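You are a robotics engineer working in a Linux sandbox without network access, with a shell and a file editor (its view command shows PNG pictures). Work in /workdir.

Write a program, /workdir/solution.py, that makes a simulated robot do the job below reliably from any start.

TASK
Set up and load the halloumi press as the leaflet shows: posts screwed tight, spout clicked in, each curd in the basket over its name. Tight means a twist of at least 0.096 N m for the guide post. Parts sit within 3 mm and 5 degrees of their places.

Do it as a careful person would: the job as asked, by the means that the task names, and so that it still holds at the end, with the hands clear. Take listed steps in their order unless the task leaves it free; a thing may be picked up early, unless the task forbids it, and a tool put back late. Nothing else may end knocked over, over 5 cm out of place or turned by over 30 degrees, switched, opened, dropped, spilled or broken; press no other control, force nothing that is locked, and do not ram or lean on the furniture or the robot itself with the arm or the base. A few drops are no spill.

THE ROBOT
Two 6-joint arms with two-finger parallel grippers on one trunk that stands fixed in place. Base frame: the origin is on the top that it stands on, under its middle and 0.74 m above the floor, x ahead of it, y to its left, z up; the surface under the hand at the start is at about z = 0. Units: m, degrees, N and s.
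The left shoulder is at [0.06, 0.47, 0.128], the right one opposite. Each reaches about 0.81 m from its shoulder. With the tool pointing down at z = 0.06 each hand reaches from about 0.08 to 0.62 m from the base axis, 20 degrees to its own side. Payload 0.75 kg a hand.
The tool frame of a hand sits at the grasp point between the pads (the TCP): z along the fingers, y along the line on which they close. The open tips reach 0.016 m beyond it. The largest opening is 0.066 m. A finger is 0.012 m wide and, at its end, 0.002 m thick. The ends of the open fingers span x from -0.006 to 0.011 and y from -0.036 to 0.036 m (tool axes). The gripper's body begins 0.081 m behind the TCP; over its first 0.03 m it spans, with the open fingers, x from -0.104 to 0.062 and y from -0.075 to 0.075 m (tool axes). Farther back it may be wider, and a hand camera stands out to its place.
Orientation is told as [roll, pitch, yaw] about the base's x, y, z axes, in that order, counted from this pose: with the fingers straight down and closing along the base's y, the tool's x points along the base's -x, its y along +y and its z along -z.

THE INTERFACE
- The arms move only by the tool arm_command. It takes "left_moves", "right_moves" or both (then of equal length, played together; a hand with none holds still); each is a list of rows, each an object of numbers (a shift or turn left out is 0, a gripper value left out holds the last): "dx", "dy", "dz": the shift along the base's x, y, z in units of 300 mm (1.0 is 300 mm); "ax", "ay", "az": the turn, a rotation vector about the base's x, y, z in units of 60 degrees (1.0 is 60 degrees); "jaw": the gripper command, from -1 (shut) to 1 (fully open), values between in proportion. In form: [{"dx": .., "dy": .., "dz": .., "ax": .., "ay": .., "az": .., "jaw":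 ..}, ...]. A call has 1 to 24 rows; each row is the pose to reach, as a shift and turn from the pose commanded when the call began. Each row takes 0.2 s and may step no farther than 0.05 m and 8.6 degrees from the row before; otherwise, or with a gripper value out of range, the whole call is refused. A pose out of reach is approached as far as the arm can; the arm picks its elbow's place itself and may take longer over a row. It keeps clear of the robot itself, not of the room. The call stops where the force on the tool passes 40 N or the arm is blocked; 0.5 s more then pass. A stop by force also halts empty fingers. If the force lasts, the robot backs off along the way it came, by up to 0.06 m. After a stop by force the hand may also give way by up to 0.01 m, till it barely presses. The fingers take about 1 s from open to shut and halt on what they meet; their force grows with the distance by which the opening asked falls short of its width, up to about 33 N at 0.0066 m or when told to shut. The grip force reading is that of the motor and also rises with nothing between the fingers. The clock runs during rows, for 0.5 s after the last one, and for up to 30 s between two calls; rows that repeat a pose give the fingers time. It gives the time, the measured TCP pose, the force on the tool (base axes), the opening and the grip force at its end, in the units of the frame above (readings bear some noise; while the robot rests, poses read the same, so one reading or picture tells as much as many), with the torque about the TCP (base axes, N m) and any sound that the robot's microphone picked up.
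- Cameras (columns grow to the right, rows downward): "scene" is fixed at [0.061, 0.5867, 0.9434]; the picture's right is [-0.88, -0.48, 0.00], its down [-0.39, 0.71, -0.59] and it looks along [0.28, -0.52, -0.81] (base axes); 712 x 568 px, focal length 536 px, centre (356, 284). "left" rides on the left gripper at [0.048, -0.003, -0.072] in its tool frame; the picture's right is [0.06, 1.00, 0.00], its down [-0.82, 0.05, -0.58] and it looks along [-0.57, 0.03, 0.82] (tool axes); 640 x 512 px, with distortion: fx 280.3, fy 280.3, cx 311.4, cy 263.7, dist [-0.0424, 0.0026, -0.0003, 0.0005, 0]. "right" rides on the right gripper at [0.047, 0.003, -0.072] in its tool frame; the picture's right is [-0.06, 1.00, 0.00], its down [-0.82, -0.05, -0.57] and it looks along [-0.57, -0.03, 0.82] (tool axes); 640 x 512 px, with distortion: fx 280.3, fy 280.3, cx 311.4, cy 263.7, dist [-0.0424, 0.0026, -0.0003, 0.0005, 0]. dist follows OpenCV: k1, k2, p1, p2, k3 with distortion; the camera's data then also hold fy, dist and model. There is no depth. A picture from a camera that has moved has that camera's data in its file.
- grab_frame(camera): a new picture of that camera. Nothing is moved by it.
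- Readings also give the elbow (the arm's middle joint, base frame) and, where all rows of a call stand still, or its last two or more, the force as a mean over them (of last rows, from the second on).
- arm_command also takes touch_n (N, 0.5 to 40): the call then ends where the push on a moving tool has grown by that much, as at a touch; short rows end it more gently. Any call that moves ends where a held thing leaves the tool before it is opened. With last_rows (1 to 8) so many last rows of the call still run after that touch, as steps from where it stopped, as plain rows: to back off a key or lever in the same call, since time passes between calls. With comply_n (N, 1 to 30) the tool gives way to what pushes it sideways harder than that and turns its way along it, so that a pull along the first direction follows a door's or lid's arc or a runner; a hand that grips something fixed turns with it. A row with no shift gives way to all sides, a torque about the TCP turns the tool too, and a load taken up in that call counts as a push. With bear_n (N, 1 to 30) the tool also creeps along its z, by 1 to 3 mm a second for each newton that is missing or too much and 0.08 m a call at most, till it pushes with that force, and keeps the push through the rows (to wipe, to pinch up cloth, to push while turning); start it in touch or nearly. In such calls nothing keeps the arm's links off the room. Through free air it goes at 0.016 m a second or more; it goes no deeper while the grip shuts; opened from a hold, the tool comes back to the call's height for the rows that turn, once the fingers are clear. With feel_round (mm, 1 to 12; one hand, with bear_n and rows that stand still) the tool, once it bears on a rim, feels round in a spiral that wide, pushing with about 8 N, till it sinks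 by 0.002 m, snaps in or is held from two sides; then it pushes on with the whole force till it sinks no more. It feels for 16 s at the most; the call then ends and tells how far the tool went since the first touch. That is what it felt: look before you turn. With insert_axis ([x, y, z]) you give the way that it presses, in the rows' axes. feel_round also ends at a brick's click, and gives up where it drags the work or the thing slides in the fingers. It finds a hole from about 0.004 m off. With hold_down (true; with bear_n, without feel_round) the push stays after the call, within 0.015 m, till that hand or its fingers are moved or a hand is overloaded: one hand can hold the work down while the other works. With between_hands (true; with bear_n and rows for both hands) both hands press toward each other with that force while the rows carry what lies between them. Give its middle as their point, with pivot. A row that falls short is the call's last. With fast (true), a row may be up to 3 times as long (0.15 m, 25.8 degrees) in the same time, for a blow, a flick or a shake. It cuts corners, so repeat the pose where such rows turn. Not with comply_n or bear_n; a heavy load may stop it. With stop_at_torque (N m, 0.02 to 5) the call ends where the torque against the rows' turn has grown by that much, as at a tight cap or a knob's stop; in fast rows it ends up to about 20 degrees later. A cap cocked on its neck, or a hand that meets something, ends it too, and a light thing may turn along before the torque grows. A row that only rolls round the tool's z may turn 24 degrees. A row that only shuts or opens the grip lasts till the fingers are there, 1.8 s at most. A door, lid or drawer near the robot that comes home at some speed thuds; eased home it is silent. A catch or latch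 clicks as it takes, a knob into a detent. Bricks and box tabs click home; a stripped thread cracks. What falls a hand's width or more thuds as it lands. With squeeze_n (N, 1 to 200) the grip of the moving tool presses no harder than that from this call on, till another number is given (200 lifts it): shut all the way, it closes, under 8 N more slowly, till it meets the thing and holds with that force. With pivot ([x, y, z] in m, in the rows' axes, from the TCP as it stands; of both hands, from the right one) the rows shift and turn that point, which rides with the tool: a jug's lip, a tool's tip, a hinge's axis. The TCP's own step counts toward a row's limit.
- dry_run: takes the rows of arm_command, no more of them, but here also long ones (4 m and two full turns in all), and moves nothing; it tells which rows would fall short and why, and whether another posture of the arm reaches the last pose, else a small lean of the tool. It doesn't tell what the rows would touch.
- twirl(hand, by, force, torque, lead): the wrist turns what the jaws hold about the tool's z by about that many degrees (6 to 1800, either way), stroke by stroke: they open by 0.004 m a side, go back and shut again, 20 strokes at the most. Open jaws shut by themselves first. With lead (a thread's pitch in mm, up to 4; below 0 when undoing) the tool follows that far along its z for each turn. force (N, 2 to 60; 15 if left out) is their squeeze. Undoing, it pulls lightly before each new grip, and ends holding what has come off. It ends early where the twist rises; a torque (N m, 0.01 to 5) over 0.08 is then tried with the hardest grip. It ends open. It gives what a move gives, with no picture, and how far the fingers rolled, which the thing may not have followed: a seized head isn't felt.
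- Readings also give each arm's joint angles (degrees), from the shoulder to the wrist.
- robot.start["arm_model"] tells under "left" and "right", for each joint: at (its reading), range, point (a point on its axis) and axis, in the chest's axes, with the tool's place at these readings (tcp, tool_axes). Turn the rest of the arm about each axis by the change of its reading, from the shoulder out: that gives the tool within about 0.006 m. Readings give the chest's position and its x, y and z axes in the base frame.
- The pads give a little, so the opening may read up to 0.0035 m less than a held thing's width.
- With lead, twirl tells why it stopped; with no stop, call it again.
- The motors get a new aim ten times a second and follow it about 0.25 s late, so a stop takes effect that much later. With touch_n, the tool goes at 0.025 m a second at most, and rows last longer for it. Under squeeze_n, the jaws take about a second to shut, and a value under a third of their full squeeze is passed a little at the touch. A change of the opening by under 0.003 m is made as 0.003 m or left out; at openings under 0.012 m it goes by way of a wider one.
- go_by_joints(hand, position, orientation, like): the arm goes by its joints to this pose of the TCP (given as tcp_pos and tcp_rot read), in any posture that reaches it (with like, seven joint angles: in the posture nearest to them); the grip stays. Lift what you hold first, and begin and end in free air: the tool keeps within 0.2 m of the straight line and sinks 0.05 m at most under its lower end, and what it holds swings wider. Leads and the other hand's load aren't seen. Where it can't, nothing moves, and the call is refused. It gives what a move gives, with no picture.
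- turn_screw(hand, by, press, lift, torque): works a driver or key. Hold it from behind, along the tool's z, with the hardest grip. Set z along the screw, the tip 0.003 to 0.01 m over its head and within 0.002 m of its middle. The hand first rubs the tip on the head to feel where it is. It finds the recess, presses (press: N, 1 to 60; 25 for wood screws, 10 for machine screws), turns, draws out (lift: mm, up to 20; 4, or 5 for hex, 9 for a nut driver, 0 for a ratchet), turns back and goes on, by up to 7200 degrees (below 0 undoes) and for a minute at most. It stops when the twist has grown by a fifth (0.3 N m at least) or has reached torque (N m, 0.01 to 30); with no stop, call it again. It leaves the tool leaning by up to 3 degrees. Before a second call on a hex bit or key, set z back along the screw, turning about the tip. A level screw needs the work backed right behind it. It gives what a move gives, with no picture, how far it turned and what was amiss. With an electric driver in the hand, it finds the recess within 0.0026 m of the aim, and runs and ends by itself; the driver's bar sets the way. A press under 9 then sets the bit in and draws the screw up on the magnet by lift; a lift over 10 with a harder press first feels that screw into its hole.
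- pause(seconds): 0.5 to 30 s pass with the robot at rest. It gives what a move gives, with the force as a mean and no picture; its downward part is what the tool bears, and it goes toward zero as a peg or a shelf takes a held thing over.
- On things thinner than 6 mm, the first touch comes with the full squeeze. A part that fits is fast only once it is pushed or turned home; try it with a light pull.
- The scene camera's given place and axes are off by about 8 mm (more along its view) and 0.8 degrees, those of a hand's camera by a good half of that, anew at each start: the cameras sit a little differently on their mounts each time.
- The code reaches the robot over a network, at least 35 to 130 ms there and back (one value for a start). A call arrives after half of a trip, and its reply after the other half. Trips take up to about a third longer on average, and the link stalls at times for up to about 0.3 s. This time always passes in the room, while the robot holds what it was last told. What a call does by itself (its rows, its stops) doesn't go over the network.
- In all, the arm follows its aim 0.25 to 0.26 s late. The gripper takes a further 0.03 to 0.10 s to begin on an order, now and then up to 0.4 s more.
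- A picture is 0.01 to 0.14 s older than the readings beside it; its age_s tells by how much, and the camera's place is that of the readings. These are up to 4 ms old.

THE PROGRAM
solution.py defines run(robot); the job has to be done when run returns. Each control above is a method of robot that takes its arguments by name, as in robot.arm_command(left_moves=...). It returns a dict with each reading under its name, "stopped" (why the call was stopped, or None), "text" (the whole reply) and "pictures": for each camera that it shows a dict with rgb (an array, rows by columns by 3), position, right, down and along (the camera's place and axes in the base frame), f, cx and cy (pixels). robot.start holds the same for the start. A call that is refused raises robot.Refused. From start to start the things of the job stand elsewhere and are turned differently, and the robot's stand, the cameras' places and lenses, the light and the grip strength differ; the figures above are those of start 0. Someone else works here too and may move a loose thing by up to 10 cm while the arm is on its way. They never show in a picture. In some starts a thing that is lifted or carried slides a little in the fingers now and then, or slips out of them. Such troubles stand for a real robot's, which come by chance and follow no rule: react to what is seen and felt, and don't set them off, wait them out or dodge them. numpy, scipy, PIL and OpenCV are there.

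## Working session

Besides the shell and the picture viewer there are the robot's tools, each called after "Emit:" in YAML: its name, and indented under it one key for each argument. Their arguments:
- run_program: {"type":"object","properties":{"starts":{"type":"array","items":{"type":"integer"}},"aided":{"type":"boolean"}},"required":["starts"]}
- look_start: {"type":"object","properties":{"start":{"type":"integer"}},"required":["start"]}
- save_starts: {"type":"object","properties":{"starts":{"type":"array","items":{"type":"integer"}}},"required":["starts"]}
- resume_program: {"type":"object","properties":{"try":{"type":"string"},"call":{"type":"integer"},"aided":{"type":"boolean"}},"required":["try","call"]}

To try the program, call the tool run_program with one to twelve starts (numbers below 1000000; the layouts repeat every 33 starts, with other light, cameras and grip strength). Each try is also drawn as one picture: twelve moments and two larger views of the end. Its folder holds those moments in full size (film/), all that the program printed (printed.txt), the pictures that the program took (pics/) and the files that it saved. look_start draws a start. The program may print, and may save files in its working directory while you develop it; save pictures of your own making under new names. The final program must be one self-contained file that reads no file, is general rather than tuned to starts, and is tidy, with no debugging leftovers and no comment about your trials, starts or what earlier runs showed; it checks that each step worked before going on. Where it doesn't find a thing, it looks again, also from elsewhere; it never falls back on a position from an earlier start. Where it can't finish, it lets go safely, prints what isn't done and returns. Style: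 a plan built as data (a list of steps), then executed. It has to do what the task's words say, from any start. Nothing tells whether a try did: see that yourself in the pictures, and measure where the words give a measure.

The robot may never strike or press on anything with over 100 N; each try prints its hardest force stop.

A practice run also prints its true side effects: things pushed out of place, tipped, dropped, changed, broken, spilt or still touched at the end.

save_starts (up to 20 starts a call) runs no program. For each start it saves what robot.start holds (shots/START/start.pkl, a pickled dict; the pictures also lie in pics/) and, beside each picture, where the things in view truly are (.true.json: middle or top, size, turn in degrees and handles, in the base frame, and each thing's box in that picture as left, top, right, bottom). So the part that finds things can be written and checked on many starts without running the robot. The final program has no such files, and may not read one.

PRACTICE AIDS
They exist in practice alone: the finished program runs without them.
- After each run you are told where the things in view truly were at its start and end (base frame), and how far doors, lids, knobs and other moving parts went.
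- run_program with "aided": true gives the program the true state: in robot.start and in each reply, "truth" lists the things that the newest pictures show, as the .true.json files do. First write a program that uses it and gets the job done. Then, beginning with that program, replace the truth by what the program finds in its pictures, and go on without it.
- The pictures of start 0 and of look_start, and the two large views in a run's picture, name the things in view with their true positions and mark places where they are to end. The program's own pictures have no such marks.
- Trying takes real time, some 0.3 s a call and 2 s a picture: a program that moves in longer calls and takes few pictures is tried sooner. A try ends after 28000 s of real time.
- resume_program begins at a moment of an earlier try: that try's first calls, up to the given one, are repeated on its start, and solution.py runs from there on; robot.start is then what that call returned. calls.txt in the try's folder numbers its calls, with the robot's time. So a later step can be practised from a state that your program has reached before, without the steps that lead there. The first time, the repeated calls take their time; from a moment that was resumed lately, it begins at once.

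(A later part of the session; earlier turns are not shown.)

```bash
cd /workdir; cat src/a_base.py src/b_shapes.py
```

```text
"""Sets up and loads the halloumi press in the order of its leaflet.

The arms first calibrate themselves from their own pictures. Every part has a
mesh model that is fitted to the edges in those pictures: on the table, in the
fingers and in its place. The job is a list of steps, each one checked by sight.
"""
import itertools
from dataclasses import dataclass, field

import cv2
import numpy as np
from scipy import sparse
from scipy.optimize import linear_sum_assignment
from scipy.spatial import cKDTree
from scipy.spatial.transform import Rotation

MM = 0.001
DEG = np.pi / 180
UP = np.array([0.0, 0.0, 1.0])
HANDS = ("left", "right")
SIDE = {"left": 1, "right": -1}


class Trouble(Exception):
    """A step did not go as it should."""


# ---------------------------------------------------------------- rigid poses

def turn(vector):
    return Rotation.from_rotvec(vector).as_matrix()


def turn_of(matrix):
    return Rotation.from_matrix(matrix).as_rotvec()


def about_z(a):
    c, s = np.cos(a), np.sin(a)
    return np.array([[c, -s, 0], [s, c, 0], [0, 0, 1]])


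def about_y(a):
    c, s = np.cos(a), np.sin(a)
    return np.array([[c, 0, s], [0, 1, 0], [-s, 0, c]])


def pose(position=(0, 0, 0), rotation=None):
    T = np.eye(4)
    T[:3, 3] = position
    if rotation is not None:
        T[:3, :3] = rotation
    return T


def inverse(T):
    return pose(-T[:3, :3].T @ T[:3, 3], T[:3, :3].T)


def apply(T, points):
    return np.asarray(points) @ T[:3, :3].T + T[:3, 3]


def shifted(T, shift):
    return pose(T[:3, 3] + shift, T[:3, :3])


def nudged(T, twist):
    """T shifted by twist[:3] and turned about its own origin by twist[3:]."""
    return pose(T[:3, 3] + twist[:3], turn(twist[3:]) @ T[:3, :3])


def twist_between(A, B):
    return np.r_[B[:3, 3] - A[:3, 3], turn_of(B[:3, :3] @ A[:3, :3].T)]


def norm(v):
    return np.linalg.norm(v, axis=-1)


def unit(v):
    return v / np.maximum(norm(v), 1e-12)[..., None]


def orthonormal(matrix):
    u, _, v = np.linalg.svd(matrix)
    return u @ v


def wrap(angle):
    return (angle + np.pi) % (2 * np.pi) - np.pi


def heading(T):
    return np.arctan2(T[1, 0], T[0, 0])


def lean(T):
    return np.arccos(np.clip(T[2, 2], -1, 1))


def tool_axes(yaw, tilt=0.0):
    """Fingers down, then tilted by tilt toward the compass direction yaw."""
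    return about_z(yaw) @ about_y(np.pi - tilt)


# ----------------------------------------------------------------- kinematics

LINKS = np.array([[0, 0, 0], [0, 0, 0], [0.05955, 0, 0.3], [0, 0, 0.2], [0, 0, 0.1], [0, 0, 0.1047]])
TCP_BEYOND_ROLL = 0.095
JOINT_LOW = np.array([-110, -95, 8, -120, 12, -168]) * DEG
JOINT_HIGH = np.array([110, 66, 168, 120, 120, 168]) * DEG
REAL_JOINTS = [0, 1, 3, 4, 5, 6]


def forward(shoulder, q):
    """The tool pose, and each joint's point and axis."""
    R, p, points, axes = np.eye(3), shoulder, [], []
    for i, link in enumerate(LINKS):
        bends = i in (1, 2, 4)
        p = p + R @ link
        points.append(p)
        axes.append(R[:, 1 if bends else 2])
        R = R @ (about_y(q[i]) if bends else about_z(q[i]))
    return pose(p + R[:, 2] * TCP_BEYOND_ROLL, R), np.array(points), np.array(axes)


def backward(shoulder, T):
    """Joint angles with the elbow up and the wrist unflipped, or None out of reach."""
    wrist = T[:3, 3] - T[:3, 2] * (LINKS[5, 2] + TCP_BEYOND_ROLL) - shoulder
    upper, fore, span = norm(LINKS[2]), LINKS[3, 2] + LINKS[4, 2], norm(wrist)
    cos_bend = (span ** 2 - upper ** 2 - fore ** 2) / (2 * upper * fore)
    if abs(cos_bend) > 1:
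        return None
    bend, crook = np.arccos(cos_bend), np.arctan2(LINKS[2, 0], LINKS[2, 2])
    waist = np.arctan2(wrist[1], wrist[0])
    lift = (np.arctan2(norm(wrist[:2]), wrist[2]) - crook
            - np.arctan2(fore * np.sin(bend), upper + fore * cos_bend))
    W = (about_z(waist) @ about_y(lift + bend + crook)).T @ T[:3, :3]
    return np.array([waist, lift, bend + crook, np.arctan2(W[1, 2], W[0, 2]),
                     np.arccos(np.clip(W[2, 2], -1, 1)), np.arctan2(W[2, 1], -W[2, 0])])


# --------------------------------------------------------------------- shapes
# A shape is a list of lofts: stacks of closed rings of points, in millimetres.

def lathe(profile, x=0.0, y=0.0, sides=32):
    """A round body from (radius, height) pairs, bottom first and up the outside."""
    a = np.arange(sides) * 2 * np.pi / sides
    return np.array([np.c_[x + r * np.cos(a), y + r * np.sin(a), np.full(sides, z)] for r, z in profile])


def solid(*rings):
    """A convex body between anticlockwise rings, closed at both ends."""
    rings = np.array(rings, float)
    ends = [np.broadcast_to(ring.mean(0), ring.shape) for ring in (rings[0], rings[-1])]
    return np.array([ends[0], *rings, ends[1]])


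def prism(outline, z0, z1):
    return solid(*[[(x, y, z) for x, y in outline] for z in (z0, z1)])


def box(x0, x1, y0, y1, z0, z1):
    return prism([(x0, y0), (x1, y0), (x1, y1), (x0, y1)], z0, z1)


def hoop(inner, outer, z0, z1, x=0.0, y=0.0):
    return lathe([(outer, z0), (outer, z1), (inner, z1), (inner, z0)], x, y, 24)


def mirrored(loft):
    return loft[:, ::-1] * [1, -1, 1]


class Shape:
    """Triangles (what it hides), edge samples (what it looks like) and skin points (what it touches)."""

    def __init__(self, lofts, step=2.0, grain=3.0):
        triangles, edges = [], []
        for rings in lofts:
            ahead = np.roll(rings, -1, 1)
            a, b, c, d = rings[:-1], ahead[:-1], ahead[1:], rings[1:]
            normal = unit(np.cross(c - a, d - b))
            triangles += [np.stack([a, b, c], 2), np.stack([a, c, d], 2)]
            padded = np.concatenate([-normal[:1], normal, -normal[-1:]])
            edges.append(np.stack([rings, ahead, padded[:-1], padded[1:]], 2).reshape(-1, 4, 3))
            walls = slice(int(np.ptp(rings[0], axis=0).max() == 0),
                          len(a) - int(np.ptp(rings[-1], axis=0).max() == 0))
            edges.append(np.stack([a, d, np.roll(normal, 1, 1), normal], 2)[walls].reshape(-1, 4, 3))
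        triangles = np.concatenate([t.reshape(-1, 3, 3) for t in triangles])
        area = norm(np.cross(triangles[:, 1] - triangles[:, 0], triangles[:, 2] - triangles[:, 0])) / 2
        self.triangles = triangles[area > 1e-6] * MM

        edges = np.concatenate(edges)
        count = np.ceil(norm(edges[:, 1] - edges[:, 0]) / step).astype(int)
        share = np.concatenate([(np.arange(n) + 0.5) / max(n, 1) for n in count])[:, None]
        edges = np.repeat(edges, count, 0)
        self.points = (edges[:, 0] * (1 - share) + edges[:, 1] * share) * MM
        self.tangents = unit(edges[:, 1] - edges[:, 0])
        self.normals = edges[:, 2:]
        self.crease = (self.normals[:, 0] * self.normals[:, 1]).sum(1) < 0.7

        rng = np.random.default_rng(0)
        chosen = rng.choice(len(area), int(6 * area.sum() / grain ** 2), p=area / area.sum())
        skin = np.einsum("nk,nkd->nd", rng.dirichlet([1, 1, 1], len(chosen)), triangles[chosen])
        skin = np.vstack([self.points[self.crease] / MM, skin])
        self.skin = skin[np.unique(np.floor(skin / grain), axis=0, return_index=True)[1]] * MM
        corners = self.triangles.reshape(-1, 3)
        self.centre = (corners.min(0) + corners.max(0)) / 2
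        self.radius = norm(corners - self.centre).max()


# The board's frame: origin on the table under the middle of its top, x away from the names.
DECK = 86
RING_Y = (99, 33, -33, -99)
STUD_Y = 156
STUD_TOP = 96
CUP_SEAT = (-108, 0, 6)
CRADLE_SEAT = (-51, 0, 65)
PEG_Y = 66
BEAM_TOP = 14
POST_LENGTH = 125
CURD_HEIGHT = 44
BASKET_FLOOR = 3
FOLLOWER_HEIGHT = 30

SPOUT_WALLS = [box(0, 22, 9, 12, 2, 16), prism([(22, 9), (50, 4.5), (50, 7.5), (22, 12)], 2, 12)]
BOARD_SIDES = [box(-54, 54, 130, 162, 0, 64), box(-70, -50, 13, 16, 65, 70),
               lathe([(4, DECK), (4, STUD_TOP), (0, STUD_TOP)], 0, STUD_Y, 16)]
SHAPES = {
    "board": Shape([box(-50, 50, -180, 180, 64, DECK), box(-143, -40, -34, 34, 0, 6), box(-40, -10, -130, 130, 0, 8),
                    box(-70, -50, -16, 16, 58, 65), hoop(24, 28.5, 6, 10, CUP_SEAT[0]),
                    *[hoop(27, 32, DECK, DECK + 5, 0, y) for y in RING_Y],
                    *BOARD_SIDES, *map(mirrored, BOARD_SIDES)], step=3),
    "beam": Shape([box(-18, 18, -176, 176, 0, BEAM_TOP),
                   *[lathe([(10.5, BEAM_TOP), (10.5, BEAM_TOP - 0.5)], 0, y, 24) for y in (-STUD_Y, STUD_Y)],
                   *[lathe([(5.5, BEAM_TOP), (5.5, 50), (4, 55), (0, 55)], 0, y, 16) for y in (-PEG_Y, PEG_Y)]]),
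    "post": Shape([lathe([(0, 0), (15, 0), (15, 12), (9, 12), (9, 115), (6, POST_LENGTH), (0, POST_LENGTH)])]),
    "cup": Shape([lathe([(0, 0), (22, 0), (25.5, 46), (22.5, 46), (19.5, 3), (0, 3)])]),
    "spout": Shape([prism([(0, -12), (22, -12), (50, -7.5), (50, 7.5), (22, 12), (0, 12)], 0, 2),
                    *SPOUT_WALLS, *map(mirrored, SPOUT_WALLS)], step=1.5, grain=2),
    "basket": Shape([lathe([(0, 0), (24, 0), (28.5, 36), (25.5, 36), (21.5, BASKET_FLOOR), (0, BASKET_FLOOR)])]),
    "curd": Shape([lathe([(0, 0), (20, 0), (24, CURD_HEIGHT), (0, CURD_HEIGHT)])]),
    "follower": Shape([lathe([(0, 0), (23.5, 0), (23.5, 6), (9, 6), (9, FOLLOWER_HEIGHT), (0, FOLLOWER_HEIGHT)])]),
    "weight": Shape([lathe([(6.5, 0), (25, 0), (25, 30), (6.5, 30), (6.5, 0)])]),
    "leaflet": Shape([solid([(0, -190, 0), (2, -190, 0), (2, 190, 0), (0, 190, 0)],
                            [(156, -190, 270), (158, -190, 270), (158, 190, 270), (156, 190, 270)])], step=6, grain=8),
}

# One finger in the tool's axes, its gripping face at y = 0, and the gripper's body.
FINGER_BLADE = solid([(-28, 7, -56), (19, 7, -56), (11, 31, -56), (-16, 31, -56)],
                     [(-16, 4, -25), (15, 4, -25), (10.5, 31, -25), (-6, 16, -25)],
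                     [(-2, 0, 15.4), (7, 0, 17.9), (7, 2, 17.9), (-2, 2, 15.4)])
FINGER_ROOT = box(-30, 26, 7, 42, -81, -42)
FINGERS = {1: Shape([FINGER_BLADE, FINGER_ROOT]), -1: Shape([mirrored(FINGER_BLADE), mirrored(FINGER_ROOT)])}
GRIPPER_BODY = Shape([box(-104, 62, -75, 75, -112, -81), box(-60, 40, -45, 45, -220, -112),
                      box(30, 62, -22, 22, -95, -62)], step=10, grain=10)
```

```bash
cd /workdir; cat src/c_sight.py build.py devlib.py
```

```text
# ------------------------------------------------------- pictures and fitting

OPPONENT = np.array([[0.3, 0.5, 0.2], [1.2, -1.2, 0.0], [0.5, 0.5, -1.0]], np.float32)
NEAR_PLANE = 0.01


@dataclass(eq=False)
class Thing:
    kind: str
    pose: np.ndarray
    flavour: str = ""
    placed: bool = False

    @property
    def shape(self):
        return SHAPES[self.kind]

    @property
    def centre(self):
        return apply(self.pose, self.shape.centre)


class View:
    """One picture of a hand's camera. Its place follows the arm's present calibration."""

    def __init__(self, arm, picture, q, opening):
        self.arm, self.q, self.opening, self.rgb = arm, q, opening, picture["rgb"]
        self.focal = np.array([picture["f"], picture.get("fy", picture["f"])])
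        self.centre = np.array([picture["cx"], picture["cy"]])
        self.dist = np.array(picture.get("dist", np.zeros(5)), float)
        self.size = np.array(self.rgb.shape[1::-1])
        self.colour = cv2.GaussianBlur(self.rgb.astype(np.float32), (0, 0), 0.6) @ OPPONENT.T
        self.locate()

    def locate(self):
        self.tool = forward(self.arm.shoulder, self.q + self.arm.offsets)[0]
        self.pose = self.tool @ self.arm.mount
        self.eye = self.pose[:3, 3]

    def project(self, points):
        local = (points - self.eye) @ self.pose[:3, :3]
        flat = local[..., :2] / np.maximum(local[..., 2:], 1e-3)
        x, y = np.moveaxis(flat.clip(-2.2, 2.2), -1, 0)
        r = x * x + y * y
        k1, k2, p1, p2, k3 = self.dist
        gain = 1 + r * (k1 + r * (k2 + r * k3))
        return np.stack([x * gain + 2 * p1 * x * y + p2 * (r + 2 * x * x),
                         y * gain + 2 * p2 * x * y + p1 * (r + 2 * y * y)], -1) * self.focal + self.centre

    def undistort(self, pixels):
        K = np.array([[self.focal[0], 0, self.centre[0]], [0, self.focal[1], self.centre[1]], [0, 0, 1]])
        return cv2.undistortPoints(np.asarray(pixels, float).reshape(-1, 1, 2), K, self.dist)[:, 0]

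    def inside(self, pixels, border=4):
        return ((pixels > border) & (pixels < self.size - 1 - border)).all(-1)

    def sample(self, pixels, image=None):
        image = self.colour if image is None else image
        return cv2.remap(image, pixels.astype(np.float32), None, cv2.INTER_LINEAR, borderMode=cv2.BORDER_REPLICATE)

    def finger_poses(self):
        return {side: self.tool @ pose((0, side * self.opening / 2, 0)) for side in FINGERS}

    def clear_mask(self):
        """True where the fingers don't cover the picture."""
        mask = np.ones(self.rgb.shape[:2], np.uint8)
        for side, T in self.finger_poses().items():
            for loft in (FINGER_BLADE, FINGER_ROOT):
                corners = apply(T, loft.reshape(-1, 3) * [MM, side * MM, MM])
                hull = cv2.convexHull(self.project(corners).astype(np.int32))
                cv2.fillConvexPoly(mask, hull, 0)
        return cv2.erode(mask, np.ones((7, 7), np.uint8)) > 0

    def hidden(self, points, bodies):
        """Which points lie behind one of the bodies, given as (shape, pose)."""
        rays = points - self.eye
        reach = norm(rays)
        rays = rays / reach[:, None]
        hidden = np.zeros(len(points), bool)
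        for shape, T in bodies:
            middle = apply(T, shape.centre) - self.eye
            along = (rays @ middle).clip(0, reach)
            near = np.flatnonzero(norm(middle - rays * along[:, None]) < shape.radius)
            if len(near):
                corners = apply(T, shape.triangles) - self.eye
                sides = np.cross(corners, np.roll(corners, -1, 1))
                volume = (sides[:, 0] * corners[:, 2]).sum(1)
                sides, volume = sides[volume < 0], volume[volume < 0]
                share = (rays[near] @ sides.reshape(-1, 3).T).reshape(len(near), -1, 3)
                hit = (share <= 0).all(2) & (share.sum(2) * (reach[near, None] - MM) < volume)
                hidden[near] |= hit.any(1)
        return hidden

    def outline(self, shape, T, others=(), most=400):
        """Indices of the shape's edge samples that this picture should show."""
        facing = np.einsum("nkd,nd->nk", shape.normals, apply(inverse(T), self.eye) - shape.points) > 0
        index = np.flatnonzero((facing[:, 0] != facing[:, 1]) | (shape.crease & facing.any(1)))
        points = apply(T, shape.points[index])
        index = index[self.inside(self.project(points)) & ((points - self.eye) @ self.pose[:3, 2] > NEAR_PLANE)]
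        index = index[::1 + len(index) // (2 * most)]
        bodies = [(shape, T), *[(FINGERS[s], F) for s, F in self.finger_poses().items()],
                  *[(other.shape, other.pose) for other in others]]
        return index[~self.hidden(apply(T, shape.points[index]), bodies)]

    def across(self, points, tangents):
        """Pixels of edge samples, the edges' normals there, and pixels moved along these per metre."""
        pixels = self.project(points)
        slopes = np.stack([self.project(points + 1e-4 * axis) - pixels for axis in np.eye(3)], -1) / 1e-4
        normals = unit(np.einsum("nkd,nd->nk", slopes, tangents))[:, ::-1] * [1, -1]
        return pixels, normals, np.einsum("nk,nkd->nd", normals, slopes)

    def edge_strength(self, pixels, normals, reach):
        """Edge contrast, in 0..1, at half-pixel steps from -reach to reach across each edge."""
        steps = np.arange(-2 * reach - 2, 2 * reach + 3) / 2
        line = pixels[:, None] + normals[:, None] * steps[:, None]
        along = normals[:, None, ::-1] * [1.2, -1.2]
        profile = (self.sample(line - along) + self.sample(line) + self.sample(line + along)) / 3
        slope = norm(profile[:, 3:-1] - profile[:, 1:-3]) / (profile[:, 2:-2, 0] + 30)
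        return slope / (slope + 0.06)

    def find_edges(self, pixels, normals, reach):
        """The offset of the nearest clear edge across each sample, and its contrast."""
        strength = self.edge_strength(pixels, normals, reach)
        left, mid, right = strength[:, :-2], strength[:, 1:-1], strength[:, 2:]
        offsets = np.arange(1 - 2 * reach, 2 * reach) / 2
        merit = ((mid >= left) & (mid > right)) * mid ** 2 * np.exp(-(offsets / reach) ** 2)
        pick = np.arange(len(pixels)), merit.argmax(1)
        fine = (left - right)[pick] / np.minimum(4 * (left - 2 * mid + right)[pick], -1e-6)
        return offsets[pick[1]] + fine.clip(-0.25, 0.25), mid[pick] * (merit[pick] > 0)


def search(shape, T, views, twists, others=(), most=120):
    """The nudge of T, out of twists, that lays the most edges on edges in the pictures."""
    scores = np.zeros(len(twists))
    for view in views:
        index = view.outline(shape, T, others, most)
        if len(index) < 10:
            continue
        points = apply(T, shape.points[index])
        pixels, normals, slopes = view.across(points, shape.tangents[index] @ T[:3, :3].T)
        moves = twists @ np.c_[slopes, np.cross(points - T[:3, 3], slopes)].T
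        reach = int(min(np.abs(moves).max(), 60)) + 2
        strength = cv2.blur(view.edge_strength(pixels, normals, reach), (3, 1))
        steps = np.rint(2 * (moves + reach)).astype(int).clip(0, 4 * reach)
        scores += strength[np.arange(len(index)), steps].sum(1)
    return nudged(T, twists[scores.argmax()])


def refine(shape, T, views, spread, others=(), prior=None, reaches=(4, 3, 2, 2)):
    """Least-squares fit of the pose to the pictures' edges.

    The columns of spread are the twists by which the pose may be off the prior.
    Gives the pose and the share of the expected edges that were found there.
    """
    prior = T if prior is None else prior
    stiffness = np.linalg.inv(spread @ spread.T + 1e-12 * np.eye(6))
    found = 0.0
    for round_, reach in enumerate(reaches):
        if round_ % 2 == 0:
            outlines = [view.outline(shape, T, others) for view in views]
        rows, offsets, contrast = [], [], []
        for view, index in zip(views, outlines):
            if len(index):
                points = apply(T, shape.points[index])
                pixels, normals, slopes = view.across(points, shape.tangents[index] @ T[:3, :3].T)
                rows.append(np.c_[slopes, np.cross(points - T[:3, 3], slopes)])
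                offset, strength = view.find_edges(pixels, normals, reach)
                offsets.append(offset)
                contrast.append(strength)
        if sum(map(len, rows)) < 15:
            return T, 0.0
        rows, offsets, contrast = map(np.concatenate, (rows, offsets, contrast))
        step, error = np.zeros(6), twist_between(T, prior)
        for _ in range(4):
            miss = offsets - rows @ step
            weight = contrast ** 2 / (1 + (miss / (0.3 * reach)) ** 2) ** 2
            step = np.linalg.solve((rows.T * weight) @ rows + stiffness,
                                   (rows.T * weight) @ offsets + stiffness @ error)
        T = nudged(T, step)
        found = float(np.mean((np.abs(miss) < 1.0) * np.clip(contrast / 0.4, 0, 1) ** 2))
    return T, found


def spread_of(x=0.0, y=0.0, z=0.0, roll=0.0, pitch=0.0, yaw=0.0, axes=np.eye(3)):
    """Twists, as columns, of so many millimetres along and degrees about the axes."""
    return np.kron(np.eye(2), axes) * np.r_[np.array([x, y, z]) * MM, np.array([roll, pitch, yaw]) * DEG]


def lattice(spread, counts):
    """All twists with counts[i] even steps from minus to plus column i of spread."""
    steps = [np.linspace(-1, 1, n) if n > 1 else [0.0] for n in counts]
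    return np.array(list(itertools.product(*steps))) @ spread.T


import glob,sys
src=''.join(open(f).read() for f in sorted(glob.glob('/workdir/src/*.py'))).rstrip()+'\n'
open('/workdir/core.py','w').write(src)
if len(sys.argv)>1 and sys.argv[1]=='final': open('/workdir/solution.py','w').write(src)
import numpy as np, time, os, pickle, cv2
from scipy.spatial.transform import Rotation as Rot
R0=np.diag([-1.,1,-1])
def rot(rpy): return Rot.from_euler('xyz',rpy,degrees=True).as_matrix()@R0
class B:
    """dead-reckoned command pose"""
    def __init__(s,robot):
        s.r=robot; s.last=robot.start; s.log=[]; s.moves=[]
        s.cmd={h:(np.array(s.last[h+'_tcp_pos']),rot([0,0,0])) for h in('left','right')}
    def pose(s,h): return np.array(s.last[h+'_tcp_pos']),rot(s.last[h+'_tcp_rot'])
    def rows(s,h,p,R):
        p0,Ra=s.cmd[h]
        d=np.array(p)-p0; w=np.degrees(Rot.from_matrix(R@Ra.T).as_rotvec())
        n=int(max(1,np.ceil(np.linalg.norm(d)/0.04),np.ceil(np.linalg.norm(w)/8)))
        return [dict(zip(['dx','dy','dz','ax','ay','az'],map(float,np.r_[d/0.3,w/60]*(i+1)/n))) for i in range(n)]
    def go(s,h,p,rpy,jaw=None,check=False,hold=0,**kw):
        R=rot(rpy) if np.ndim(rpy)==1 else rpy
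        rows=s.rows(h,p,R)
        if jaw is not None: rows[0]['jaw']=jaw
        if len(rows)>24: return False
        rows=(rows+[dict(rows[-1])]*hold)[:24]
        if check:
            t=s.r.dry_run(**{h+'_moves':rows})['text']
            if 'fall short' in t: return False
        s.last=s.r.arm_command(**{h+'_moves':rows},**kw)
        s.cmd[h]=(np.array(p,float),R)
        s.moves.append((h,s.cmd[h],{k:v for k,v in s.last.items() if k not in('pictures','truth')}))
        if s.last['stopped']: print('STOP',s.last['stopped'])
        return True
    def snap(s,c,name=''):
        r=s.r.grab_frame(camera=c)
        p=r['pictures'][c]
        s.log.append((name,c,{k:v for k,v in s.last.items() if k not in('pictures','truth')},p,r.get('truth')))
        return p
    def save(s): pickle.dump(dict(log=s.log,moves=s.moves,start=s.r.start),open('log.pkl','wb'))
```

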